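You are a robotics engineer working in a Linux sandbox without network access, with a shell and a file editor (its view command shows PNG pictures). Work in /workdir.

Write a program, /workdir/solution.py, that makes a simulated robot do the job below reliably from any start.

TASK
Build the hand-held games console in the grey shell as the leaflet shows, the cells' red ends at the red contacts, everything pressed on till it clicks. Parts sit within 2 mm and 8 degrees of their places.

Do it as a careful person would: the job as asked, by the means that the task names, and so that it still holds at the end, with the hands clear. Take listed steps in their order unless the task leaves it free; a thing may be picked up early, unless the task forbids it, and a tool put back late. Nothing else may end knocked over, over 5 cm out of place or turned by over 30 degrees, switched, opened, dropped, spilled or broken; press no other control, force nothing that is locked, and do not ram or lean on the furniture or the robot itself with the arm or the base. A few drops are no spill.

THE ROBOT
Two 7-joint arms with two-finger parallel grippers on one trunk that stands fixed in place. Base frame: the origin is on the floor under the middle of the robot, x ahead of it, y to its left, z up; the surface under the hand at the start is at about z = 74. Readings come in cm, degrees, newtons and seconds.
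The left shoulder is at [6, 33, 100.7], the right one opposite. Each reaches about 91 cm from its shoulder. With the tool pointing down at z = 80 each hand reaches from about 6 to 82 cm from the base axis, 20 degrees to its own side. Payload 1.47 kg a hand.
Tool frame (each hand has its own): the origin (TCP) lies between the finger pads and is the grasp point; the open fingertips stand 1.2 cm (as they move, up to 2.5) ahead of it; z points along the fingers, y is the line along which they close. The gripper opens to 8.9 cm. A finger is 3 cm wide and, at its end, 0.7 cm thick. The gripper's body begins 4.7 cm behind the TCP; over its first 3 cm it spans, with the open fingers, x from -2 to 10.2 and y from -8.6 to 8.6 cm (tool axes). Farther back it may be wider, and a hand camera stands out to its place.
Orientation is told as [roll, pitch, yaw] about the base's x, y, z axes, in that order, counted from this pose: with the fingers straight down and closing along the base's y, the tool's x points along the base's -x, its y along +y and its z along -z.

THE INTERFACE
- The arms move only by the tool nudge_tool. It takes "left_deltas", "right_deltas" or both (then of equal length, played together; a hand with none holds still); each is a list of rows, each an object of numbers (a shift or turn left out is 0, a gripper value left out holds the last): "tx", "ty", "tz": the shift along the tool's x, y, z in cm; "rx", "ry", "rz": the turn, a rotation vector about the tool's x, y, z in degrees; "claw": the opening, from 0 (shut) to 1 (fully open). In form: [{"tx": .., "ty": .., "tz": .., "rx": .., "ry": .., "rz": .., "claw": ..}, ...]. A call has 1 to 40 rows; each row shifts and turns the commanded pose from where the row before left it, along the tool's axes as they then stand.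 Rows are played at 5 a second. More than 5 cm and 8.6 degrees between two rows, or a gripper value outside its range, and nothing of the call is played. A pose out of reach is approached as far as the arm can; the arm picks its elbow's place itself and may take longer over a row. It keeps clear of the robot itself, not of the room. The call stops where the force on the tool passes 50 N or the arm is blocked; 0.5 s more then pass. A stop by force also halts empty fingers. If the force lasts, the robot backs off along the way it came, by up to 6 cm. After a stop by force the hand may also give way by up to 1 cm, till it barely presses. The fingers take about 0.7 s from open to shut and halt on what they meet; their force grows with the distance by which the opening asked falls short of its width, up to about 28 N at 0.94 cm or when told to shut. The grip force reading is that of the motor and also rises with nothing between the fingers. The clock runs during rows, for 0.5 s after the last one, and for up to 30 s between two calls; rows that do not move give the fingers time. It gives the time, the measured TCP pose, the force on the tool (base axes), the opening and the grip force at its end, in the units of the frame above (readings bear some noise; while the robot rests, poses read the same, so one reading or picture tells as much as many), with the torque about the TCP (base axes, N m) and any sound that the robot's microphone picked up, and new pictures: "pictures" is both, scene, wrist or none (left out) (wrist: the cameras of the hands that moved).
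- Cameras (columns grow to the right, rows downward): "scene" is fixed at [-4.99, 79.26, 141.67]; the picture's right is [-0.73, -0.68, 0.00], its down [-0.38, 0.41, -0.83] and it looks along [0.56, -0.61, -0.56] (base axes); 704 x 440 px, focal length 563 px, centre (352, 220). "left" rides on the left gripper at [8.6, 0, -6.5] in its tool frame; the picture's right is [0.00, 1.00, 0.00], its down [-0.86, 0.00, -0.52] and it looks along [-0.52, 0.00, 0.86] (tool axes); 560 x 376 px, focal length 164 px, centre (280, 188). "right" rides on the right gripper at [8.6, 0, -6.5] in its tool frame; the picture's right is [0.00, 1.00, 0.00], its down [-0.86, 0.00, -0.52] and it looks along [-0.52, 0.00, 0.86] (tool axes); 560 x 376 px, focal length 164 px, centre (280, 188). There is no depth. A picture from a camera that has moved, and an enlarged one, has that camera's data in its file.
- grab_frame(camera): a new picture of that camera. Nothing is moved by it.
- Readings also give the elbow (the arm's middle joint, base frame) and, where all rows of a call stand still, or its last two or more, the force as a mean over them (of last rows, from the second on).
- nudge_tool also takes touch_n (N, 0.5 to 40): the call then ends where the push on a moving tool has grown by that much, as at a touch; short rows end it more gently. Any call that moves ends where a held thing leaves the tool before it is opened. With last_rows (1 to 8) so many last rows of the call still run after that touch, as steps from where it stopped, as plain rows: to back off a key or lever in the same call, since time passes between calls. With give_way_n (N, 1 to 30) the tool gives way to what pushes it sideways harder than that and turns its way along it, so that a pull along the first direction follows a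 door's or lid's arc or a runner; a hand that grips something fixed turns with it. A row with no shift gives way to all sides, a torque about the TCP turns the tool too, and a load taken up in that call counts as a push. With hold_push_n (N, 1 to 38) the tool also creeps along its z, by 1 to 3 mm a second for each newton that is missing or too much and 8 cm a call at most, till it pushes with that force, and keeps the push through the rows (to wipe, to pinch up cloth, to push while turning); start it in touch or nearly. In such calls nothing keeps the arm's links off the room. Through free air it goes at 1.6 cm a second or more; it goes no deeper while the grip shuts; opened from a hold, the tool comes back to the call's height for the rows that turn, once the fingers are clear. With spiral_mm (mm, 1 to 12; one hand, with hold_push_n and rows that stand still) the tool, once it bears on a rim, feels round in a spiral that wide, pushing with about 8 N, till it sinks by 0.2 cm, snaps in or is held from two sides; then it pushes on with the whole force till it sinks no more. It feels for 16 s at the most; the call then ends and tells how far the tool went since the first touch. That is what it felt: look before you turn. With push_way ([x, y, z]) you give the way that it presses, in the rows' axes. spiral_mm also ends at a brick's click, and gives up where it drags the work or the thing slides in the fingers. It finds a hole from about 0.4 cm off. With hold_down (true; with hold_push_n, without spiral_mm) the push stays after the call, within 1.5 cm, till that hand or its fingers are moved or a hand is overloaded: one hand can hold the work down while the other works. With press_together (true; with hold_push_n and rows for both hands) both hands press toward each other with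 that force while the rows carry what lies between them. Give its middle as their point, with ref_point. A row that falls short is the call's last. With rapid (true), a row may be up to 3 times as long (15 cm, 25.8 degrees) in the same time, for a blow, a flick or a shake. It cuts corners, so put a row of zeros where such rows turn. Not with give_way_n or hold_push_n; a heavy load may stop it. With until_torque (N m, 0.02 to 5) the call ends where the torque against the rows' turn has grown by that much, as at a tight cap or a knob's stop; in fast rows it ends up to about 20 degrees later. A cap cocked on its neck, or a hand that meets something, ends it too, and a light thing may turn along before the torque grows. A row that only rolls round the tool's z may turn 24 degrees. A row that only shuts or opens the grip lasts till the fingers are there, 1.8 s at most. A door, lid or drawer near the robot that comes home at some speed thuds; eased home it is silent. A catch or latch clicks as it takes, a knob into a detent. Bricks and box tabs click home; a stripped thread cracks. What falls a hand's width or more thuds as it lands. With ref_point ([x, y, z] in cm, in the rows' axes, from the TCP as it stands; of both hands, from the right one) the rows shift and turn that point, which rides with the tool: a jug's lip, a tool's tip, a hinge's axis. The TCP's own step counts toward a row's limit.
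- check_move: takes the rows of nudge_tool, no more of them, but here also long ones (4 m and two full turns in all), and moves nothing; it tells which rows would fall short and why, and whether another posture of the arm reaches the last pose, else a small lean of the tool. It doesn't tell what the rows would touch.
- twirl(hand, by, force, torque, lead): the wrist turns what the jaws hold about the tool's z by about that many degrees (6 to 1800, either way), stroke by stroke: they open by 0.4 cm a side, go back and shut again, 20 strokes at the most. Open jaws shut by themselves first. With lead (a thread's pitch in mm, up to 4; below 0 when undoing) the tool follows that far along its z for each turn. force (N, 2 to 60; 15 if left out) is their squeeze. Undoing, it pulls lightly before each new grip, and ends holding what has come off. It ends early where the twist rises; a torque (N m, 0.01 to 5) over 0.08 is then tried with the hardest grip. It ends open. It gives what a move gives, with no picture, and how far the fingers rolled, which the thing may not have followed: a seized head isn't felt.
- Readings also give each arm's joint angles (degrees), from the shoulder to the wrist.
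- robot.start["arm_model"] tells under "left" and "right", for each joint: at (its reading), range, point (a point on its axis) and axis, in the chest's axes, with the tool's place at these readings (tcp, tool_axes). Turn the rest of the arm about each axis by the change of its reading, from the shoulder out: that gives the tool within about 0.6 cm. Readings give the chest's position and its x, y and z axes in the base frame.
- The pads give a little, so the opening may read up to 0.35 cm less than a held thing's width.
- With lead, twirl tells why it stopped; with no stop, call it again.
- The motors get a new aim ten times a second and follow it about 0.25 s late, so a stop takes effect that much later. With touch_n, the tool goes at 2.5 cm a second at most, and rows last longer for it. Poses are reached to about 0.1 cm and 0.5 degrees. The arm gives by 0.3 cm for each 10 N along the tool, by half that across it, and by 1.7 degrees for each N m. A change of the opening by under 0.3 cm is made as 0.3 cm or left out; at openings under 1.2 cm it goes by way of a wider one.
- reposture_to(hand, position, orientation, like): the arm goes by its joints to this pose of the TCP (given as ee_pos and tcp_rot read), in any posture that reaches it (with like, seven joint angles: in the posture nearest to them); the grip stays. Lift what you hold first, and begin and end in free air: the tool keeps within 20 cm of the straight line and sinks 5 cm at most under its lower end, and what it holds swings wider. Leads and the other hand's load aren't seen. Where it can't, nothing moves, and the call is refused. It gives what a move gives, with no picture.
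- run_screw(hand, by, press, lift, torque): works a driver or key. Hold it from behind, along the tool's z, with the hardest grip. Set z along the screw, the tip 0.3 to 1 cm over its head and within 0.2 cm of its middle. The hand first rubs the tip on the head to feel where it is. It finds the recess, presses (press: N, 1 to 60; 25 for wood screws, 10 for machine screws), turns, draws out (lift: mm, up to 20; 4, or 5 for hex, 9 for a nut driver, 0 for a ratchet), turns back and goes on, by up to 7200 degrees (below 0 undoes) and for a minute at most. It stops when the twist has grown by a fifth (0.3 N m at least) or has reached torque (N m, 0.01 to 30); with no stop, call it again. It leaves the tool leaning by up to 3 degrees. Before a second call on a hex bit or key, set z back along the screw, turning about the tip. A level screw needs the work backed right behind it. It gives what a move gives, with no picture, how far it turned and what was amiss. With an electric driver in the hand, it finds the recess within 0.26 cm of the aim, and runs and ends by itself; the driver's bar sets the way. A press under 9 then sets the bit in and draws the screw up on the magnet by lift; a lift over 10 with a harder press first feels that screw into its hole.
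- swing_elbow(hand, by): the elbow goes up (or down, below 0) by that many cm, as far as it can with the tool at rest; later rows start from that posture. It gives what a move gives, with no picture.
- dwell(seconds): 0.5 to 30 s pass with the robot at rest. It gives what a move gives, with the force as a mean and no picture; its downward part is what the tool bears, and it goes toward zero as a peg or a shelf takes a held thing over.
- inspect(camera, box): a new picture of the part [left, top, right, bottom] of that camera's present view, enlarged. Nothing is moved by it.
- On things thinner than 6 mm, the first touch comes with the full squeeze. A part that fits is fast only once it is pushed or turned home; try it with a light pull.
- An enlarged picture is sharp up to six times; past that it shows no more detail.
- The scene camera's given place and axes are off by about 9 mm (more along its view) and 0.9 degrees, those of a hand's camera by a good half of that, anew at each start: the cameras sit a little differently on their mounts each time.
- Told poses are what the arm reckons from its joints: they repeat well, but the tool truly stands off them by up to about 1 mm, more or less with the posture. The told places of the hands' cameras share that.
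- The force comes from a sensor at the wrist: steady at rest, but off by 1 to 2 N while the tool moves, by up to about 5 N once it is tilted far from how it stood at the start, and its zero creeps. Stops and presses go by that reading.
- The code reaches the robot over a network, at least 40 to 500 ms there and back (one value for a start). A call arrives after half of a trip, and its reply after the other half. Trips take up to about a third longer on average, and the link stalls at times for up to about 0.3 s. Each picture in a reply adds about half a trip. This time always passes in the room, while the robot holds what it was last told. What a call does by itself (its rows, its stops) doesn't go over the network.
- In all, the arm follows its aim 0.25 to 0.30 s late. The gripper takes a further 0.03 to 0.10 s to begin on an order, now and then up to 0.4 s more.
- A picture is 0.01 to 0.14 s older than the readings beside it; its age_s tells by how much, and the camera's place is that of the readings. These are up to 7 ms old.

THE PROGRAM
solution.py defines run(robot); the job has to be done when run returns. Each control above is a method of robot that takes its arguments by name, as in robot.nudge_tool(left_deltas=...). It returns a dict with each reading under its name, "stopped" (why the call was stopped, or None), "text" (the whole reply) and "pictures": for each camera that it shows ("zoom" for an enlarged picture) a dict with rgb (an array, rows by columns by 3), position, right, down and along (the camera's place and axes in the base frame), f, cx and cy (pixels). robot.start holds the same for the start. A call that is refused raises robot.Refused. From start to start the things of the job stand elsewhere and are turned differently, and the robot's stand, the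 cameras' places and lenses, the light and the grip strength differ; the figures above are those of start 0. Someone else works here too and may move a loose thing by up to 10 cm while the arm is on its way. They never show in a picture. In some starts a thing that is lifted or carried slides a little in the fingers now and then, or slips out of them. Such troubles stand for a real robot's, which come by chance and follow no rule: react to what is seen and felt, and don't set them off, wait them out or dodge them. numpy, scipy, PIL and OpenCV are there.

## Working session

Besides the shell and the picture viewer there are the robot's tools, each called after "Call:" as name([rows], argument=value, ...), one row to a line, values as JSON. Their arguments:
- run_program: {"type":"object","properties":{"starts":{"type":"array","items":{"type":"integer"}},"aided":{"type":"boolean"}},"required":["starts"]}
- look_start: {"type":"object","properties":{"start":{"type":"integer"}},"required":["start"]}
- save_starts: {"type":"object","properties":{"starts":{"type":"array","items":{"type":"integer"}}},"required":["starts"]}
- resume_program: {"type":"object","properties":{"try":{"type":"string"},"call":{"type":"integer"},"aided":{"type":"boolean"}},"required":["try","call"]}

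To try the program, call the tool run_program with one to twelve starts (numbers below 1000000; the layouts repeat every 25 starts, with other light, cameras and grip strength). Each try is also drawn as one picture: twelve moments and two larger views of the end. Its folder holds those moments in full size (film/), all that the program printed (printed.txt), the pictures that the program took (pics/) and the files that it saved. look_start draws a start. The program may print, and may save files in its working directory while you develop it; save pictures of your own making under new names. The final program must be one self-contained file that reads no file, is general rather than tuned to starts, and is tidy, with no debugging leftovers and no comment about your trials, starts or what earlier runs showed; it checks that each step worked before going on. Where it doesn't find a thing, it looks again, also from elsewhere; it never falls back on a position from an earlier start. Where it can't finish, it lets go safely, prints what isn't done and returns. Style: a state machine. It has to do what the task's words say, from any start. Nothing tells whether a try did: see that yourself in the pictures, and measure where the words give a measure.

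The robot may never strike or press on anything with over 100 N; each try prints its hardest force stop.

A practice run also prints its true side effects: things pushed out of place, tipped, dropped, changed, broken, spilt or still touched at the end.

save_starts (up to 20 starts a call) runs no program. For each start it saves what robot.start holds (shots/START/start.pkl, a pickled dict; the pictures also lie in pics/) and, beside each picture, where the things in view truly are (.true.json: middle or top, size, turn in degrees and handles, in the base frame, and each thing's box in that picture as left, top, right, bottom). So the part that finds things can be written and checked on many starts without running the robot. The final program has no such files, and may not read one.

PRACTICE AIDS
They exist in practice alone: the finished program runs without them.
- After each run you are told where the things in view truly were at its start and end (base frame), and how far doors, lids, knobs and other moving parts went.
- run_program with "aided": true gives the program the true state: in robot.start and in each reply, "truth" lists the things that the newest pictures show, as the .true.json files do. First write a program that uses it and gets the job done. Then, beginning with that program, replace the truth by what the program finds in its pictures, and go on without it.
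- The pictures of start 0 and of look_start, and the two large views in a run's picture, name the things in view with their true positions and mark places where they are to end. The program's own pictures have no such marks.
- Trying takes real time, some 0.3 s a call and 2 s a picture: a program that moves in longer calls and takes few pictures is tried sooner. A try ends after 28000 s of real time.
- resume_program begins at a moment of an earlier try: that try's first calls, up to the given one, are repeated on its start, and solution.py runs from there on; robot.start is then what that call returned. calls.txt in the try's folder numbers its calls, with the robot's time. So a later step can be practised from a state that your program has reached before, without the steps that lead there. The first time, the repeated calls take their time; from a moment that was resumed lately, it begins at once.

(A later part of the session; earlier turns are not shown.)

```bash
cd /workdir; cat src/70_job.py
```

```text
# ---------------------------------------------------------------- the job

TABLE_LEVEL, HOVER, PATIENCE = 74.0, 4.0, 70
PRESSES = (14, 24, 34)
PARKS = {"left": (42, 48), "right": (44, -32)}
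LANES = {"left": (8, 38), "right": (-20,)}
STATIONS = ((42, 0), (53, 10), (66, 26))


def station(x, y, lean=0):
    return shift(x, y, TABLE_LEVEL + 23 - lean / 10) @ spin("y", -lean) @ spin("z", 180) @ DOWN


class Job:
    """The state machine. Each state is a method that returns the next state."""

    def __init__(self, robot):
        self.hands = [Hand(robot, "right"), Hand(robot, "left")]
        self.bench = Bench(TABLE_LEVEL)
        self.planner = Planner(self.bench, self.hands)
        self.steps, self.shell_set = list(STEPS), False
        self.thing, self.plan, self.hand = None, None, self.hands[0]
        self.like = None        # which of its like turns the part takes on its seat; None while it is only being moved
        self.effort = self.surveys = self.misses = self.regrips = self.presses = self.revisions = 0
        self.made_room = False
        self.note = robot.note  # DEV

    def run(self):
        state = self.survey
        while state:
            self.effort += 1
            try:
                state = state() if self.effort < PATIENCE else self.give_up()
            except Dropped:
                self.note("DROPPED", self.thing.name)  # DEV
                state = self.release if self.hand.clicked else self.note_fall
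            except Mishap:
                self.note("MISHAP", sys.exc_info()[1])  # DEV
                state = self.release if self.hand.clicked else self.recover

    def progress(self):
        self.effort = self.surveys = self.regrips = self.presses = 0
        self.made_room = False
        self.planner.failed.clear()
        self.bench.refuted.clear()

    # ------------------------------------------------------------ moving

    def go(self, hand, goal, gap=None):
        """Takes the hand up, across and down to a pose, low if it holds a part, and round the leaflet if need be."""
        bench, load = self.bench, hand.load
        points, blocks, floor = gripper_points(max(hand.gap, gap or 0)), bench.fence(load and load.thing), 6.0
        if load:
            points, floor = np.vstack([points, carry(load.base @ load.thing.rest, load.thing.kind.hull)]), 3.0

        def lifted(pose, height):
            return hand.chain.within_reach(raised(pose, max(0, TABLE_LEVEL + height - carry(pose, points)[:, 2].min())))

        def clear(pose, room=0.3):
            at = carry(pose, points)
            return at[:, 2].min() > TABLE_LEVEL + floor and distances(at, blocks).min() > room and bench.clears(at)

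        def routes():
            for inward, height in itertools.product(((), (0,), (1,), (0, 1)), floor + np.array([0.9, 2.5, 4, 7])):
                ends = [lifted(hand.pose, height), lifted(goal, height)]
                nearer = [hand.chain.join(np.r_[min(T[0, 3], 55), T[1:3, 3]], np.zeros(3), hand.chain.split(T)[1]) for T in ends]
                yield [ends[0], *(lifted(nearer[k], height) for k in inward), ends[1]]

        if not hand.near(goal, 2.5, 12):
            route = next((stops for stops in routes() if all(clear(pose, 1.2) for a, b in zip(stops, stops[1:]) for pose in hand.line(a, b, 2, 20))),
                         [lifted(hand.pose, 14), lifted(goal, 14)])
            if not hand.near(route[0], 0.3, 1):
                hand.move(route[0], 1.2)
            for stop in route[1:]:
                hand.swing(stop, clear)
        if not hand.near(goal, 0.3, 1.5):
            hand.move(goal, 1.0, gap)
        elif gap is not None and abs(gap - hand.gap) > 0.2:
            hand.grip(gap)
        if not hand.near(goal, 0.6, 3):  # DEV
            self.note("NOT AT GOAL", goal[:3, 3], hand.pose[:3, 3])  # DEV

    def park(self, hand):
        if norm(hand.pose[:3, 3] - station(*PARKS[hand.side])[:3, 3]) > 2:
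            self.go(hand, station(*PARKS[hand.side]))

    def use(self, hand):
        """Makes this the working hand and takes the other out of its way."""
        self.park(next(other for other in self.hands if other is not hand))
        self.hand = hand
        return hand

    def let_go(self, gap, rise=3.0):
        self.hand.load = None
        self.hand.grip(gap)
        self.hand.move(self.hand.chain.within_reach(raised(self.hand.pose, rise)), 0.75)

    # ------------------------------------------------------------ seeing

    def relocate(self):
        """Finds the part to be taken again in a close picture; tells whether it is there.

        The more often close pictures have overturned how it was thought to lie, the more that thought counts.
        """
        thing, kind = self.thing, self.bench.looks(self.thing)
        view = self.hand.look(carry(thing.base @ thing.rest, kind.hull), 1.6)
        if self.bench.perched(thing):
            found = fit([view], kind.body, thing.base @ thing.rest, thing.base, (0.3, 0.3, 0, 0, 0, 3), (0.5, 0.5, 0.1, 2, 2, 4))
            thing.base = found.pose @ inv(thing.rest)
            self.note("relocate perched", thing.name, round(found.score, 2))  # DEV
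            return found.score > 0.48
        starts = [(thing.stance, thing.base), (thing.stance, thing.base @ spin("z", 180))][:1 + (kind.period(thing.stance) == 360)]
        starts += [(stance, base) for stance in thing.stances for base in placings(view, kind, stance, thing.base[:3, 3], 1.5)]
        if thing.name == "cell":
            starts = [(stance, raised(base, TABLE_LEVEL + self.bench.bed(base) - base[2, 3])) for stance, base in starts]
        options = [trace(view, kind, *start) for start in starts]
        found = max(options, key=lambda s: s.score * s.edge ** 0.5 * (1 + 0.1 * self.revisions * (s is options[0])))
        self.note("relocate", thing.name, [(s.stance[0], round(s.score, 2), round(s.edge, 2)) for s in options], show(inv(thing.base) @ found.base))  # DEV
        if found.score < 0.55 or found.edge < 0.42:
            return False
        turn, period = heading((inv(thing.base) @ found.base)[:3, 0]), kind.period(found.stance)
        thing.stance, thing.base = found.stance, found.base @ spin("z", -period * round(turn / period) if period else -turn)
        return True

    def measure_hold(self, view):
        """Measures where the part sits between the fingers; tells whether it is still held as it was taken."""
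        hand, thing = self.hand, self.thing
        pivot, square = hand.pose @ shift(z=tip_reach(hand.gap) - 0.6), bool(thing.kind.period(thing.stance))
        found = fit([view], thing.kind.body, hand.carried(), pivot, (0.5, 0.15, 0, 0, 3, 1.5 * square), (0.5, 0.1, 0.01, 0, 0.5, 1.5 * square))
        slid = inv(pivot) @ found.pose @ inv(hand.carried()) @ pivot
        self.note("held", thing.name, round(found.score, 2), found.count, show(slid))  # DEV
        hand.load = hand.load._replace(base=inv(hand.pose) @ found.pose @ inv(thing.rest))
        return found.score > 0.5 and abs(slid[0, 3]) < 0.2 and abs(slid[0, 2]) < 0.035

    def measure_shell(self, view, span, blinds):
        """Measures the assembly round the present seat; tells whether it shows where it is expected."""
        bench, body = self.bench, self.bench.looks(self.bench.shell).body
        for reach in (span, 1.5):
            found = fit([view], body, bench.shell.base, self.seat(), (reach, reach, 0, 0, 0, 5 * reach), (1, 1, 0, 0, 0, 5), blinds)
            self.note("shell", round(found.score, 2), found.count, show(inv(self.seat()) @ found.pose @ inv(bench.shell.base) @ self.seat()))  # DEV
            if found.score > 0.36:
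                bench.place_shell(found.pose)
                return True
        return False

    def seat(self):
        return self.bench.named(self.steps[0].parent).base @ self.steps[0].seat

    def over_seat(self, thing):
        """Whether a loose part lies so squarely on the present seat that it only needs pressing."""
        off, period = inv(self.seat()) @ thing.base, thing.kind.period(thing.stance)
        shifted, turned = (0.9, 18) if thing.name == "cell" else (0.3, 6)
        askew = period and (heading(off[:3, 0]) + turned) % period > 2 * turned
        return thing.stance == thing.mounting and norm(off[:2, 3]) < shifted and off[2, 2] > math.cos(math.radians(turned + 4)) and not askew

    def on_pins(self, found):
        off = inv(self.seat()) @ found.pose
        return found.score > 0.33 and norm(off[:2, 3]) < 0.2 and abs(heading(off[:3, 0])) < 2

    def round_seat(self):
        """Points that a picture of the present seat should hold."""
        half = max(4.0, self.thing.kind.radius + 1.5)
        return carry(self.seat(), np.vstack([np.c_[half * CORNERS, np.zeros(4)], carry(self.thing.rest, self.thing.kind.hull)]))

    def seated_tool(self):
        """The tool's pose once the held part is on its seat."""
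        return self.seat() @ self.like @ inv(self.hand.load.base)

    def height(self):
        """How far the held part is above its seat."""
        return self.hand.pose[2, 3] - self.seated_tool()[2, 3]

    # ------------------------------------------------------------ states: finding things

    def survey(self):
        """Looks over the whole table, each time from other places."""
        bench, views = self.bench, []
        back, aside = ((0, 0), (4, 6), (2, -5))[self.surveys % 3]
        self.surveys += 1
        for hand in self.hands:
            for lane, y in enumerate(LANES[self.use(hand).side]):
                for x, lean in STATIONS[::-1 if lane else 1]:
                    self.go(hand, station(x - back, y + aside, lean), FULL_GAP)
                    if not hand.calibrated:
                        hand.calibrate()
                    if hand.table is None:
                        hand.table = table_hue(hand.snap((116, 0, 444, 220)))
                    views.append(hand.snap((95, 0, 465, 248)))
        bench.find(views, [bench.shell] * bench.shell.lost + bench.loose())
        bench.chart(views)
        for t in bench.things: self.note(t.name, t.stance, t.lost, None if t.base is None else show(t.base))  # DEV
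        missing = any(thing.lost for thing in bench.things if thing.name != "rest")
        return self.survey if missing and self.surveys < 2 else self.choose

    def search(self):
        """Looks for a lost thing round where it was and then round the shell, on the table and on top of other things."""
        bench, thing = self.bench, self.thing
        for place in [t.base for t in dict.fromkeys((thing, bench.shell)) if t.base is not None]:
            views = []
            for side in (-5, 5):
                hand, pose = self.planner.lookout(sorted(self.hands, key=lambda h: h is not self.hand), place[:3, 3], side)
                if hand:
                    self.go(self.use(hand), pose, FULL_GAP)
                    views.append(hand.look(carry(frame(place[:3, 3]), np.c_[13 * CORNERS, np.zeros(4)])))
            bench.find(views, [thing])
            self.note("search level", thing.name, thing.lost, thing.stance, None if thing.base is None else show(thing.base))  # DEV
            if len(views) == 2 and thing is not bench.shell and (thing.lost or bench.crowded(thing)):
                bench.find_perched(views, thing, place, self.seat())
            self.note("search", thing.name, thing.lost, thing.stance, None if thing.base is None else show(thing.base))  # DEV
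            if not thing.lost:
                return self.choose
        return self.survey if self.surveys < 2 + self.made_room else self.make_room

    def note_fall(self):
        """The held part has slipped out: it is lost somewhere below the hand, in any stance."""
        hand, thing = self.hand, self.thing
        thing.base = self.bench.levelled(hand.pose @ hand.load.base)
        thing.lost, thing.stances, hand.load = True, list(thing.kind.stances), None
        return self.choose

    # ------------------------------------------------------------ states: taking and moving things

    def choose(self):
        """Decides what is done next, with which hand and which grip."""
        bench, planner = self.bench, self.planner
        if not self.steps:
            return self.finish
        self.thing, self.like, self.misses = bench.shell, None, 0
        for hand in self.hands:
            hand.clicked = False
        if bench.shell.lost:
            return self.search
        if not self.shell_set:
            self.plan = planner.shell_plan()
            self.note("===== shell", self.plan and self.plan.hand.side)  # DEV
            if self.plan:
                return self.approach
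            self.shell_set = True
        parts, options = [thing for thing in bench.loose() if thing.name == self.steps[0].kind], []
        for self.thing in parts:
            if self.thing.lost and (self.thing.base is not None or all(part.lost for part in parts)):
                return self.search
        for thing in (part for part in parts if not part.lost):
            seatings = planner.seatings(thing, self.seat())
            plan = planner.direct(thing, thing.base, seatings) if thing.stance == thing.mounting and not bench.perched(thing) else None
            options.append((-1 if bench.perched(thing) else plan.cost if plan else math.inf, thing, plan, seatings))
        _, thing, plan, seatings = min(options, key=lambda option: option[0])
        self.thing = thing
        if not seatings:
            return self.make_room
        if self.steps[0].clicks and self.over_seat(thing) and self.presses < 2:
            (hand, turn), (cost, goal) = min(seatings.items(), key=lambda item: item[1][0])
            self.plan = Plan(cost, hand, GRIPS[thing.name], holding(GRIPS[thing.name], turn), 0, goal)
            return self.press_loose
        if plan:
            self.like = inv(self.seat()) @ plan.goal
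        elif thing.stance != thing.mounting:
            plan = planner.tipping(thing, thing.base)
        self.plan = plan or cheapest([planner.staging(thing, seatings), planner.raking(thing)])
        if not self.plan:
            return self.make_room
        self.note("=====", self.steps[0].title, "seat" if self.like is not None else "stage" if self.plan.grip else "rake", self.plan.hand.side, round(self.plan.cost, 1))  # DEV
        return self.approach if self.plan.grip else self.rake

    def make_room(self):
        """A part can't be found, taken or seated as things stand: the shell is moved, once in a step."""
        self.note("MAKE ROOM")  # DEV
        if self.made_room or self.bench.shell.lost:
            return self.give_up
        self.made_room, self.shell_set, self.thing.lost = True, False, True
        return self.choose

    def approach(self):
        """Brings the open fingers over the part and checks that it lies as planned for."""
        thing, hand = self.thing, self.use(self.plan.hand)
        before, stance = thing.base, thing.stance
        self.go(hand, hand.chain.within_reach(before @ shift(z=HOVER) @ self.plan.hold), self.plan.gap)
        thing.lost = not self.relocate()
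        self.bench.refuted += [before[:3, 3]] * thing.lost
        if thing is self.bench.shell:
            self.bench.place_shell(thing.base)
        moved = norm(thing.base[:3, 3] - before[:3, 3]) > 0.8 or angle_between(thing.base, before) > 8 or thing.stance != stance
        self.revisions = self.revisions + 1 if moved else 0
        return self.choose if thing.lost or moved else self.grasp

    def grasp(self):
        thing, plan, hand = self.thing, self.plan, self.hand
        goal, doubt = thing.base @ plan.hold, 0.25 * self.bench.perched(thing)
        hand.move(thing.base @ shift(z=2.6) @ plan.hold, 0.5)
        unloaded = hand.force[2]
        hand.move(raised(goal, -doubt), 0.45, touch_n=6)
        if hand.near(goal, 0.35 + doubt, 3):
            hand.grip(0)
        if hand.clicked:
            return self.release
        if not hand.near(goal, 0.5 + doubt, 3) or abs(hand.gap - plan.grip.width) > 0.4:
            self.note("GRASP FAILED", hand.gap, show(inv(goal) @ hand.pose))  # DEV
            self.planner.failed.append((hand, goal))
            self.let_go(plan.gap)
            return self.choose
        base = inv(hand.pose) @ thing.base
        base[1, 3] = inv(plan.hold)[1, 3]
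        hand.load = Load(thing, base, hand.gap)
        hand.move(hand.chain.within_reach(thing.base @ shift(z=1.5) @ inv(base)), 0.75)
        self.note("weight", thing.name, round(unloaded - hand.force[2], 1))  # DEV
        if doubt and unloaded - hand.force[2] > 2.2:
            return self.put_back
        return self.set_down if self.like is None else self.align

    def put_back(self):
        """The shell has come along with the part. If that sits squarely on its seat, it is fast there."""
        hand, goal = self.hand, self.thing.base @ self.plan.hold
        hand.move(raised(goal, -0.5), 0.3, touch_n=6)
        self.planner.failed.append((hand, goal))
        self.let_go(self.plan.gap)
        return self.check if self.steps[0].clicks and self.over_seat(self.thing) else self.choose

    def rake(self):
        """Puts the fingertips down behind a far part and draws it nearer."""
        thing, plan, hand = self.thing, self.plan, self.use(self.plan.hand)
        start = thing.base @ plan.hold
        self.go(hand, hand.chain.within_reach(raised(start, HOVER)), plan.gap)
        hand.move(start, 0.45, touch_n=4)
        if hand.near(start, 0.5, 3):
            hand.move(plan.goal @ plan.hold, 0.5, touch_n=8)
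            thing.base = hand.pose @ inv(plan.hold)
            thing.base = shift(*thing.base[:2, 3], TABLE_LEVEL)
            hand.move(shift(*(start[:3, 3] - hand.pose[:3, 3]) / 5) @ hand.pose, 0.7)
        self.planner.failed.append((hand, start))
        thing.lost = True
        return self.choose

    def set_down(self):
        """Sets the held part on the table; where something is in the way, the place is given up."""
        thing, plan, hand = self.thing, self.plan, self.hand
        goal = plan.goal @ inv(hand.load.base)
        self.go(hand, raised(goal, 3.5))
        hand.move(raised(goal, 0.8), 0.5, touch_n=4)
        if hand.near(raised(goal, 0.8), 0.4, 3):
            hand.move(raised(goal, -0.4), 0.2, touch_n=3)
        self.note("set down at", hand.pose[2, 3] - goal[2, 3])  # DEV
        if hand.pose[2, 3] > goal[2, 3] + 1.3:
            self.planner.failed.append((hand, goal))
            return self.put_aside
        pose = hand.carried()
        self.let_go(plan.gap)
        thing.stance, base = thing.kind.standing(pose)
        thing.base = self.bench.levelled(base)
        if thing is self.bench.shell:
            self.bench.place_shell(thing.base)
            self.shell_set = True
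        return self.choose

    def put_aside(self):
        """Picks a free place nearby for the held part, so that it can be taken anew."""
        hand = self.hand
        held = self.plan._replace(hold=inv(hand.load.base))
        plans = itertools.islice(self.planner.landings(self.thing, held, hand.pose[:2, 3]), 25)
        plan = cheapest(p._replace(cost=self.planner.cost(hand, p.goal @ p.hold, p.gap, self.bench.blocks(self.thing))
                                   + angle_between(p.goal @ p.hold, hand.pose) / 200) for p in plans)
        self.note("PUT ASIDE", plan and show(plan.goal))  # DEV
        if not plan:
            return self.give_up
        self.plan = plan
        return self.set_down

    def recover(self):
        """After a blocked or refused move: rises clear and starts the step anew."""
        hand = self.hand
        hand.move(hand.chain.within_reach(raised(hand.pose, 3)), 0.5, touch_n=15)
        if self.plan:
            self.planner.failed += [(hand, base @ self.plan.hold) for base in (self.thing.base, self.plan.goal)]
        return self.put_aside if hand.load else self.choose if self.bench.inland.any() else self.survey

    # ------------------------------------------------------------ states: building a part in

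    def align(self):
        """Brings the held part over its seat by what the camera shows."""
        hand, entry = self.hand, self.steps[0].entry
        self.go(hand, raised(self.seated_tool(), entry + 2.5))
        for span, height in ((0.6, 1.0), (0.15, 0.15)):
            view = hand.look(np.vstack([carry(hand.carried(), self.thing.kind.hull), self.round_seat()]), 1.0)
            if not self.measure_hold(view) and self.regrips < 2:
                hand.play([{}])
                self.regrips += 1
                return self.put_aside
            if not self.measure_shell(view, span, [(self.thing.kind.body, hand.carried())]):
                self.bench.shell.lost = True
                return self.put_aside
            hand.move(raised(self.seated_tool(), entry + height), 0.35)
        return self.lay_cell if self.thing.name == "cell" else self.lower

    def report(self, what):  # DEV
        self.note(what, show(inv(self.seat() @ self.like) @ self.hand.pose @ self.hand.load.base))  # DEV

    def lower(self):
        """Lets the part down till it touches and eases it onto its pins or into its rim."""
        hand = self.hand
        hand.move(raised(self.seated_tool(), -0.5), 0.25, touch_n=3)
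        self.report("touch")  # DEV
        hand.push(6)
        self.report("push 6")  # DEV
        if not hand.clicked and 0.26 < self.height() < 1.1:
            hand.push(10, spiral_mm=2)
            self.report("spiral")  # DEV
        return self.press if hand.clicked or -0.35 < self.height() <= 0.26 else self.back_off

    def press(self):
        """Presses the part on till it clicks."""
        hand, step = self.hand, self.steps[0]
        for force in PRESSES if step.clicks else PRESSES[:1]:
            if not hand.clicked:
                hand.push(force)
                self.report("push %d" % force)  # DEV
        hand.push(2)
        self.report("push 2")  # DEV
        return self.back_off if step.clicks and not hand.clicked else self.release

    def release(self):
        """Takes the hand off the seated part."""
        self.let_go(self.hand.gap + 0.6, 3.5)
        return self.check

    def back_off(self):
        """The part didn't go home: lifts it off, to aim again or to take it anew."""
        hand = self.hand
        self.note("BACK OFF")  # DEV
        hand.move(raised(hand.pose, self.steps[0].entry + 2.5 - self.height()), 0.4)
        self.misses += 1
        if self.misses < 2:
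            return self.align
        self.planner.failed.append((hand, self.seated_tool()))
        return self.put_aside

    def lay_cell(self):
        """The fingers have no room beside a seated cell: it is laid on its clips and pressed in with the shut fingertips."""
        hand = self.hand
        hand.move(raised(self.seated_tool(), 1.25), 0.25, touch_n=3)
        self.report("low")  # DEV
        if self.height() > 1.5:
            return self.back_off
        self.let_go(2.25, 2.5)
        self.thing.base = raised(self.seat(), 0.6)
        return self.press_loose

    def press_loose(self):
        """Presses a part that lies on its seat home with the fingertips."""
        hand, thing, plan = self.use(self.plan.hand), self.thing, self.plan
        top = carry(thing.rest, thing.kind.hull)[:, 2].max()
        grip = plan.grip._replace(width=plan.grip.width - 2.2 if plan.grip.width > 4 else 0, tip=top)
        tool = plan.goal @ holding(grip, heading(-plan.hold[:3, 0]))
        self.go(hand, raised(tool, 2.4), grip.width)
        touched = hand.move(raised(tool, -0.3), 0.25, touch_n=3) and hand.pose[2, 3] < tool[2, 3] + 1
        self.note("touch", show(inv(tool) @ hand.pose))  # DEV
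        for force in PRESSES if touched else ():
            if not hand.clicked:
                hand.push(force)
                self.note("push %d" % force, show(inv(tool) @ hand.pose))  # DEV
        hand.clicked &= hand.pose[2, 3] < tool[2, 3] + 0.25
        hand.move(raised(hand.pose, 3.5), 0.7)
        self.presses += 1
        self.bench.refuted += [self.seat()[:3, 3]] * (not touched)
        return self.check if hand.clicked else self.unseated

    def check(self):
        """A part that has clicked is home; a board has to show squarely on its pins."""
        thing, bench = self.thing, self.bench
        if not self.steps[0].clicks:
            view, seat = self.hand.look(self.round_seat(), 0.5), self.seat()
            found = fit([view], thing.kind.body, seat @ thing.rest, seat, (0.5, 0.5, 0, 0, 0, 3), (0.5, 0.5, 0, 0, 0, 3))
            self.note("after", round(found.score, 2), found.count, show(inv(seat) @ found.pose))  # DEV
            if not self.on_pins(found):
                self.measure_shell(view, 0.5, [(thing.kind.body, found.pose)])
            if not self.on_pins(found):
                return self.unseated
        thing.fixed = inv(bench.shell.base) @ self.seat()
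        bench.place_shell(bench.shell.base)
        self.steps.pop(0)
        self.progress()
        return self.choose

    def unseated(self):
        """The part was let go of but isn't home: it has to be found and taken again."""
        self.note("UNSEATED")  # DEV
        self.planner.failed.append((self.hand, self.hand.pose))
        self.thing.base, self.thing.lost = self.seat(), True
        return self.choose

    # ------------------------------------------------------------ states: ending

    def finish(self):
        for hand in self.hands:
            self.park(hand)
        print("The console is built.")

    def give_up(self):
        print("Not done:", ", ".join(step.title for step in self.steps))
        try:
            if self.hand.load:
                self.hand.move(raised(self.hand.pose, TABLE_LEVEL - self.hand.carried()[2, 3] - 1), 0.4, touch_n=3)
                self.let_go(self.hand.gap + 0.8)
            for hand in self.hands:
                self.park(hand)
        except Mishap as mishap:
            print("A hand could not be taken clear:", mishap)
```

```bash
cd /workdir; cat src/60_bench.py src/45_find.py
```

```text
# ---------------------------------------------------------------- what stands where

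def solids(p):
    """A prism itself or, if it is hollow, its floor and four walls."""
    if not p.wall:
        return [p]
    half = p.wall / 2
    return [p._replace(z1=0.3), *(p._replace(x=p.x + side * (p.hx - half), hx=half, r=half) for side in (1, -1)),
            *(p._replace(y=p.y + side * (p.hy - half), hy=half, r=half) for side in (1, -1))]


class Thing:
    """One part. It rests in a stance on a base (its place and turn); once it is built in, fixed is that base in the shell's axes.

    A lost part has to be looked for; its base, if any, is where it was last known to be.
    """

    def __init__(self, name):
        self.name, self.kind = name, KINDS[name]
        self.mounting = "lying" if name == "cell" else "upright"
        self.stances = ["upright", "lying"] if name in ("yellow", "red") else [self.mounting]
        self.stance, self.base, self.fixed, self.lost = self.mounting, None, None, True

    @property
    def rest(self):
        return self.kind.stances[self.stance]

    def blocks(self, base=None):
        """Upright blocks that hold it: middle, x axis, half sizes, corner radius and top."""
        base, prisms = self.base if base is None else base, self.kind.body.prisms
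        if self.stance != "upright" or base[2, 2] < 0.999:
            level = frame(base[:3, 3]) @ spin("z", heading(base[:3, 0]))
            points, base = carry(inv(level) @ base @ self.rest, self.kind.hull), level
            low, high = points.min(0), points.max(0)
            prisms = [Prism(*(low + high)[:2] / 2, *(high - low)[:2] / 2, 0, 0, high[2])]
        p = np.array([solid[:7] for prism in prisms for solid in solids(prism)])
        tops = carry(base, p[:, [0, 1, 6]])
        return np.c_[tops[:, :2], np.tile(base[:2, 0] / norm(base[:2, 0]), (len(p), 1)), p[:, 2:5], tops[:, 2]]

    def footprint(self):
        """Points all over its underside, in the axes of its base."""
        high = carry(self.rest, self.kind.hull).max(0)
        x, y = np.meshgrid(*[np.linspace(-h, h, int(2 * h) + 2) for h in high[:2]])
        return np.c_[x.ravel(), y.ravel(), np.zeros(x.size)]


def distances(points, blocks):
    """How far each point is from the nearest of the blocks."""
    if not len(blocks):
        return np.full(len(points), 99.0)
    dx, dy = points[:, :1] - blocks[:, 0], points[:, 1:2] - blocks[:, 1]
    u = np.abs(dx * blocks[:, 2] + dy * blocks[:, 3]) - blocks[:, 4] + blocks[:, 6]
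    v = np.abs(dy * blocks[:, 2] - dx * blocks[:, 3]) - blocks[:, 5] + blocks[:, 6]
    beside = np.hypot(u.clip(0), v.clip(0)) + np.maximum(u, v).clip(None, 0) - blocks[:, 6]
    return np.maximum(beside, 2 * (points[:, 2:] - blocks[:, 7])).min(1)


class Bench:
    """The table, its parts, and a relief of all else that stands on or round it."""

    def __init__(self, level):
        self.level = level
        self.things = [Thing(name) for name in ["shell"] + [step.kind for step in STEPS] + ["rest"]]
        self.shell = self.things[0]
        self.grid = Grid((15, -62), (110, 80), 0.25, level)
        self.relief, self.inland = np.zeros(self.grid.shape), np.zeros(self.grid.shape)
        self.dbg = []  # DEV
        self.refuted = []       # places where a close picture didn't show the part that was expected

    def named(self, name):
        return next(thing for thing in self.things if thing.name == name)

    def loose(self):
        return [thing for thing in self.things if thing.fixed is None and thing is not self.shell]

    def built(self):
        return [thing for thing in self.things if thing.fixed is not None or thing is self.shell]

    def place_shell(self, base):
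        self.shell.base = base
        for thing in self.things:
            if thing.fixed is not None:
                thing.base = base @ thing.fixed

    def looks(self, thing):
        """The kind as which a thing shows; for the shell, that takes in all that is built into it."""
        if thing is not self.shell:
            return thing.kind
        prisms, colours = list(thing.kind.body.prisms), ["dark"]
        for part in self.built()[1:]:
            colours += [colour for names, _ in part.kind.paint for colour in names if colour != "table"]
            if part.stance == "upright":
                x, y, z = part.fixed[:3, 3]
                prisms += [p._replace(x=p.x + x, y=p.y + y, z0=p.z0 + z, z1=p.z1 + z) for p in part.kind.body.prisms]
        return Kind(prisms, {" ".join(colours): prisms})

    def bed(self, base):
        """How far above the table a cell lies at this place."""
        rest = self.named("rest")
        return rest.kind.height if rest.base is not None and distances(base[None, :3, 3] - (0, 0, 1), rest.blocks())[0] < 0 else 0.0

    def perched(self, thing):
        """Whether a loose part lies aslant or on top of something."""
        return thing.base[2, 3] > self.level + 0.5 or thing.base[2, 2] < 0.999

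    def blocks(self, *skip):
        """The blocks of all things but these; without the shell, what is built into it is left out too."""
        skip = [*skip, *(self.built() if self.shell in skip else [])]
        return np.vstack([np.zeros((0, 8))] + [t.blocks() for t in self.things if t.base is not None and t not in skip])

    def fence(self, held):
        """Blocks round what stands high and isn't held: the shell with all that is built into it, and perched parts."""
        if self.shell.base is None or held is self.shell:
            return np.zeros((0, 8))
        base, top = self.shell.base, max(thing.blocks()[:, 7].max() for thing in self.built())
        return np.vstack([np.r_[base[:2, 3], base[:2, 0], self.shell.kind.hull.max(0)[:2], 1, top],
                          *(thing.blocks() for thing in self.loose() if thing is not held and not thing.lost and self.perched(thing))])

    def holds(self, thing, base):
        """Whether the table, as far as it has been charted, reaches under a part at this place, or under all of the shell."""
        if thing is self.shell:
            return not self.inland.any() or self.inland[self.grid.cell(carry(base, thing.footprint()))].min() > 0
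        row, column = self.grid.cell(base[:3, 3])
        return not self.inland[row].any() or self.inland[row, :column + 1].any()

    def trust(self, sighting):
        """A sighting's score, lessened for each time that its place has been refuted."""
        return sighting.score * 0.9 ** sum(norm(sighting.base[:3, 3] - place) < 1.5 for place in self.refuted)

    def find(self, views, things):
        """Gives each of the things its best sighting on the table where no other thing stands, large ones first."""
        kinds = {thing: self.looks(thing) for thing in things}
        looks = dict.fromkeys((kinds[thing], stance) for thing in things for stance in thing.stances)
        seen = sorted((s for view in views for s in sightings(view, looks, self.level) if self.trust(s) > 0.62), key=self.trust, reverse=True)
        waiting = sorted(things, key=lambda t: (t.name == "rest", -t.kind.radius))
        while waiting:
            thing = waiting.pop(0)
            blocks = self.blocks(thing, *waiting, *[t for t in self.things if t.lost or {t.name, thing.name} == {"cell", "rest"}])
            sighting = next((s for s in seen if s.kind is kinds[thing] and self.holds(thing, s.base)
                             and distances(s.base[None, :3, 3], blocks)[0] > 0.3), None)
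            thing.lost = sighting is None
            if sighting:
                thing.stance, thing.base = sighting.stance, sighting.base
            if sighting and thing is self.shell:
                self.place_shell(sighting.base)

    def crowded(self, thing):
        """Whether a part lies so close to others that it may rest on them."""
        return distances(carry(thing.base, thing.footprint()), self.blocks(thing)).min() < 0.3

    def find_perched(self, views, thing, place, seat):
        """Looks for a fallen part on its seat, at that height on this place, and at any slant and height round the place."""
        kind, level, mounted = thing.kind, self.levelled(place), thing.kind.stances[thing.mounting]
        twins = [carry(t.base @ t.rest, kind.hull).mean(0) for t in self.things if t.kind is kind and not t.lost and t is not thing]
        blocks = np.vstack([t.blocks() for t in self.built()])
        seated = [raised(base, 0.1) @ mounted for base in (seat, frame(seat[:3, 3], level[:3, :3]))]
        others = [raised(level, seat[2, 3] - self.level + height) @ mounted for height in (0.1, 0.7)]
        others += [base @ kind.stances[stance] for stance in thing.stances for middle in middles(views, kind, stance, level[:3, 3])
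                   for base in perchings(views, kind, stance, middle)]
        rated = [(odds, trace_aloft(views, kind, pose)) for odds, poses in ((1.2, seated), (1, others)) for pose in poses]
        for _, s in sorted(rated, key=lambda pair: -pair[0] * self.trust(pair[1])):
            points = carry(s.base @ kind.stances[s.stance], kind.hull)
            self.dbg.append((_, s, distances(points, blocks).min()))  # DEV
            solid = points[:, 2].min() > self.level - 0.5 and distances(points, blocks).min() > -0.7
            if s.edge > 0.55 and self.trust(s) > 0.3 and solid and all(norm(points.mean(0) - twin) > 1.2 for twin in twins):
                flat = s.base[2, 3] < self.level + 0.4 and s.base[2, 2] > 0.996
                thing.stance, thing.base, thing.lost = s.stance, self.levelled(s.base) if flat else s.base, False
                return

    def levelled(self, base):
        return shift(*base[:2, 3], self.level) @ spin("z", heading(base[:3, 0]))

    def chart(self, views):
        """Whatever is neither table nor part counts as rising from its near edge, as the leaflet does."""
        table = np.any([ndimage.binary_opening(self.grid.colours(view) == TABLE, iterations=3) for view in views], 0)
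        for thing in self.things:
            if thing.base is not None:
                table |= grown(self.grid.draw(thing.kind, thing.base @ thing.rest, thing.base[:3, 3] + (0, 0, 99)), 2)
        free = ~ndimage.binary_opening(~table, iterations=3)
        self.inland = ndimage.distance_transform_edt(np.pad(free, 1))[1:-1, 1:-1] * self.grid.pitch
        x = self.grid.place(*np.indices(self.grid.shape))[..., 0]
        solid = ~free & ((free.cumsum(1) > 20) | ~free.any(1, keepdims=True))
        start = np.where(solid, x, 999).min(1)
        start = ndimage.grey_erosion(start, structure=-0.3 * self.grid.pitch * np.abs(np.arange(-24, 25)))
        self.relief = ndimage.maximum_filter(np.where(solid, np.clip(1.8 * (x - start[:, None]), 3, 28), 0), 7)

    def clears(self, points):
        """Whether the points are above the table and all that is not a part."""
        return (points[:, 2] > self.level + self.relief[self.grid.cell(points)]).all()


# ---------------------------------------------------------------- finding parts by colour

# name, log(red / green), log(blue / green), log brightness (all against the table), spread of hue and of brightness
SWATCHES = [("table", 0, 0, -0.1, 0.04, 0.7), ("table", 0.015, 0.015, -0.75, 0.04, 0.35),
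            ("dark", 0.1, 0.125, -0.6, 0.045, 0.6), ("dark", 0.07, 0.08, -1.7, 0.08, 0.35), ("dark", 0.02, 0.26, -1.4, 0.07, 0.4),
            ("light", 0.135, 0.04, 0.2, 0.04, 0.45), ("light", 0.11, 0.08, 0.7, 0.04, 0.3), ("cream", 0.17, -0.06, 0.2, 0.04, 0.7),
            ("green", -0.2, -0.24, -0.7, 0.11, 0.7), ("green", -0.65, -0.45, -1, 0.18, 0.7),
            ("teal", -0.7, -0.02, -0.3, 0.17, 1), ("teal", -0.3, 0, -0.3, 0.08, 1),
            ("blue", -0.15, 0.65, -0.6, 0.2, 0.7), ("blue", 0, 0.38, -0.3, 0.1, 0.5),
            ("purple", 0.65, 0.95, -0.6, 0.22, 1), ("purple", 0.38, 0.5, -0.4, 0.12, 1),
            ("red", 1.15, 0.02, -0.5, 0.22, 1), ("red", 0.58, 0.05, -0.5, 0.12, 1),
            ("yellow", 0.31, -1.15, -0.2, 0.2, 1), ("yellow", 0.26, -0.55, -0.1, 0.11, 1),
            ("orange", 0.8, -1.05, -0.5, 0.2, 1), ("orange", 0.6, -0.5, -0.4, 0.13, 1)]
COLOURS = sorted({swatch[0] for swatch in SWATCHES}) + ["unseen"]
TABLE, UNSEEN = COLOURS.index("table"), COLOURS.index("unseen")


def hues(view):
    r, g, b = np.log(cv2.GaussianBlur(view.rgb.astype("f"), (0, 0), 1.0) + 6).transpose(2, 0, 1)
    return np.dstack([r - g, b - g, (r + g + b) / 3])


def table_hue(view):
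    """The commonest colour of a picture that shows mostly table."""
    pixels = hues(view)[::3, ::3].reshape(-1, 3)
    for width in (0.1, 0.04):
        pixels = pixels[norm(pixels[:, :2] - np.median(pixels[:, :2], 0), axis=1) < width]
    return np.median(pixels, 0)


def colour_labels(view):
    h = hues(view) - view.table.astype("f")
    plain = h[..., 2][norm(h[..., :2], axis=2) < 0.04]
    if plain.size > 5000:
        h[..., 2] -= np.median(plain)
    cost = [((h[..., 0] - u) ** 2 + (h[..., 1] - v) ** 2) / spread ** 2 + ((h[..., 2] - light) / span) ** 2 + 1.5 * math.log(spread)
            for _, u, v, light, spread, span in SWATCHES]
    return np.array([COLOURS.index(swatch[0]) for swatch in SWATCHES], "u1")[np.argmin(cost, 0)]


class Grid:
    """Square cells on a level plane; arrays over it are indexed by y, then x."""

    def __init__(self, low, high, pitch, z):
        self.low, self.pitch, self.z = np.array(low, float), pitch, z
        self.shape = tuple(np.ceil((np.array(high) - low) / pitch).astype(int)[::-1] + 1)

    def place(self, iy, ix):
        return np.stack([self.low[0] + self.pitch * ix, self.low[1] + self.pitch * iy, self.z + 0.0 * ix], -1)

    def cell(self, points):
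        index = np.round((points[..., :2] - self.low) / self.pitch).astype(int)
        return index[..., 1].clip(0, self.shape[0] - 1), index[..., 0].clip(0, self.shape[1] - 1)

    def colours(self, view):
        if view.labels is None:
            view.labels = colour_labels(view)
        points = self.place(*np.indices(self.shape)).reshape(-1, 3)
        ok = view.shows(points, margin=0)
        u, v = view.project(points[ok])[0].round().astype(int).T
        labels = np.full(len(points), UNSEEN, "u1")
        labels[ok] = view.labels[v, u]
        return labels.reshape(self.shape)

    def draw(self, kind, pose, eye):
        """The part's patches of paint, numbered from 1, as this eye sees them against the plane."""
        canvas = np.zeros(self.shape, "u1")
        for k, (_, patches) in enumerate(kind.paint, 1):
            for patch in patches:
                p = carry(pose, patch) - eye
                flat = eye[:2] + p[:, :2] * (self.z - eye[2]) / p[:, 2:]
                cv2.fillConvexPoly(canvas, cv2.convexHull(((flat - self.low) / self.pitch * 16).astype(np.int32)), k, shift=4)
        return canvas


def among(labels, colours):
    return np.isin(labels, [COLOURS.index(c) for c in colours]).astype("f")


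def grown(mask, cells):
    return cv2.dilate(mask.astype("u1"), cv2.getStructuringElement(cv2.MORPH_ELLIPSE, (2 * cells + 1,) * 2)) > 0


def blobs(view, grid, labels, kind, stance):
    """Places that hold about as much of the part's main colour as the part would."""
    reach = norm(carry(kind.stances[stance], kind.hull)[:, :2], axis=1).max()
    sigma = 0.6 * reach / grid.pitch
    probe = Grid((-3 * reach,) * 2, (3 * reach,) * 2, grid.pitch, 0)
    expected = cv2.GaussianBlur((probe.draw(kind, kind.stances[stance], np.array([0, 0, 25.0])) == 1).astype("f"), (0, 0), sigma).max()
    share = cv2.GaussianBlur(among(labels, kind.paint[0][0]), (0, 0), sigma, borderType=cv2.BORDER_CONSTANT) / expected
    peaks = (share == ndimage.maximum_filter(share, int(2 * sigma) + 1)) & (share > 0.3) & (share < min(2, 0.97 / expected))
    return [grid.place(*at) for at in np.argwhere(peaks)]


def match(view, kind, poses, window):
    """For each of these poses of the part, how well its colours can fit within the window, and the shift that it takes."""
    eye, hull = view.pose[:3, 3], np.array([carry(pose, kind.hull) for pose in poses]).reshape(-1, 3)
    level = (hull[:, 2].min() + hull[:, 2].max()) / 2
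    flat = eye[:2] + (hull[:, :2] - eye[:2]) * (level - eye[2]) / (hull[:, 2:] - eye[2])
    pitch = max(0.07, kind.radius / 36)
    low, high, n = flat.min(0) - 6 * pitch, flat.max(0) + 6 * pitch, int(window / pitch)
    stamp = Grid(low, high, pitch, level)
    labels = Grid(low - n * pitch, high + (n + 1e-6) * pitch, pitch, level).colours(view)
    masks = [among(labels, colours) + np.float32(0.55) * (labels == UNSEEN) for colours, _ in kind.paint]
    masks.insert(0, (1 + among(labels, ["table"]) - among(labels, kind.paint[0][0][:1])) / 2)
    found = []
    for pose in poses:
        canvas = stamp.draw(kind, pose, eye)
        regions = [grown(canvas, 5) & ~grown(canvas, 1)] + [canvas == k for k in range(1, len(masks))]
        weights = np.sqrt([region.sum() for region in regions])
        score = sum(w * np.log(cv2.matchTemplate(mask, region.astype("f"), cv2.TM_CCORR).clip(0, None) / w ** 2 + 0.03)
                    for mask, region, w in zip(masks, regions, weights) if w) / weights.sum()
        iy, ix = np.unravel_index(score.argmax(), score.shape)
        found.append((math.exp(score.max()), shift((ix - n) * pitch, (iy - n) * pitch)))
    return found


def placings(view, kind, stance, spot, window, least=0.55):
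    """The one or two places and turns near the spot at which the part's colours fit best."""
    turns = np.arange(0, kind.period(stance) or 1, 6 if kind.radius > 8 else 10)
    bases = [frame(spot) @ spin("z", turn) for turn in turns]
    scores, moves = zip(*match(view, kind, [base @ kind.stances[stance] for base in bases], window))
    order = np.argsort(scores)[::-1]
    rivals = [k for k in order if abs(wrap(turns[k] - turns[order[0]])) > 60 and scores[k] > 0.93 * scores[order[0]]]
    return [moves[k] @ bases[k] for k in [order[0]] + rivals[:1] if scores[k] > least]


Sighting = namedtuple("Sighting", "score kind stance base edge")


def trace(view, kind, stance, base):
    """Fits the part's edges as it rests about on this base, and rates the outcome by edges and colours."""
    rest, turn = kind.stances[stance], 6 if kind.period(stance) else 0
    span = 0.9 if kind is KINDS["cell"] else 0.3
    found = fit([view], kind.body, base @ rest, base, (span, 0.3, 0, 0, 0, turn), (1, 1, 0, 0, 0, 2 * turn))
    score = match(view, kind, [found.pose], 0.15)[0][0] * found.score ** 0.25
    return Sighting(score, kind, stance, found.pose @ inv(rest), found.score)


def sightings(view, looks, table, low=(15, -60), high=(105, 66)):
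    """Everything in the picture that looks like one of these (kind, stance) pairs on the table."""
    grid = Grid(low, high, 0.25, table + 1)
    labels = grid.colours(view)
    rows, columns = np.nonzero(labels != UNSEEN)
    if not len(rows):
        return []
    grid = Grid(grid.place(rows.min(), columns.min())[:2], high, grid.pitch, grid.z)
    labels, seen = labels[rows.min():rows.max() + 1, columns.min():columns.max() + 1], []
    eye = view.pose[:3, 3]
    for kind, stance in looks:
        middle = table + carry(kind.stances[stance], kind.hull)[:, 2].max() / 2
        for seed in blobs(view, grid, labels, kind, stance):
            spot = np.r_[eye[:2] + (seed[:2] - eye[:2]) * (middle - eye[2]) / (seed[2] - eye[2]), table]
            seen += [trace(view, kind, stance, base) for base in placings(view, kind, stance, spot, 0.7 + 0.35 * kind.radius)]
    return seen


SLANTS = [np.eye(4)] + [spin("z", way) @ spin("y", slant) @ spin("z", -way) for slant in (14, 29, 46) for way in range(0, 360, 45)]


def crossing(eyes, points):
    """The point nearest to the rays from the eyes through the points, and how far it misses them."""
    rays = (points - eyes) / norm(points - eyes, axis=1)[:, None]
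    across = np.eye(3) - rays[:, :, None] * rays[:, None]
    point = np.linalg.solve(across.sum(0), np.einsum("kij,kj->i", across, eyes))
    return point, norm(np.einsum("kij,kj->ki", across, point - eyes), axis=1).max()


def middles(views, kind, stance, spot):
    """Places round the spot, on the table or up to a few cm above it, at which two pictures show the part's main colour."""
    grid = Grid(spot[:2] - 14, spot[:2] + 14, 0.25, spot[2] + 3)
    eyes = np.array([view.pose[:3, 3] for view in views])
    seeds = [blobs(view, grid, grid.colours(view), kind, stance) for view in views]
    crossings = [crossing(eyes, np.array(pair)) for pair in itertools.product(*seeds)]
    return [point for point, miss in crossings if miss < 0.4 + 0.2 * kind.radius and -3 < point[2] - spot[2] < 9]


def perchings(views, kind, stance, middle):
    """The likeliest bases, at any slant, for the part with its middle about here, from its colours in two pictures."""
    rest, eyes = kind.stances[stance], np.array([view.pose[:3, 3] for view in views])
    below = shift(z=-carry(rest, kind.hull)[:, 2].max() / 2)
    turns = [slant @ spin("z", turn) @ below for slant in SLANTS for turn in range(0, kind.period(stance) or 1, 15)]
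    matches = zip(*[match(view, kind, [frame(middle) @ turn @ rest for turn in turns], 0.7 + 0.35 * kind.radius) for view in views])
    guesses = []
    for turn, found in zip(turns, matches):
        point, miss = crossing(eyes, np.array([middle + move[:3, 3] for _, move in found]))
        guesses.append((np.mean([score for score, _ in found]) - miss / 10, frame(point) @ turn))
    bases = [base for _, base in sorted(guesses, key=lambda guess: -guess[0])]
    return bases[:10] + [base for base in bases[10:] if base[2, 2] > 0.99][:2]


def trace_aloft(views, kind, pose):
    """Fits the part's edges in two pictures, free in all ways, and rates the outcome by edges and colours."""
    for spans in ((0.4, 0.4, 0.5, 8, 8, 8), (0.15, 0.15, 0.2, 3, 3, 3)):
        found = fit(views, kind.body, pose, frame(carry(pose, kind.hull).mean(0)), spans, (1, 1, 1, 15, 15, 15))
        pose = found.pose
    score = np.mean([match(view, kind, [pose], 0.15)[0][0] for view in views]) * found.score
    return Sighting(score, kind, *kind.standing(pose), found.score)
```

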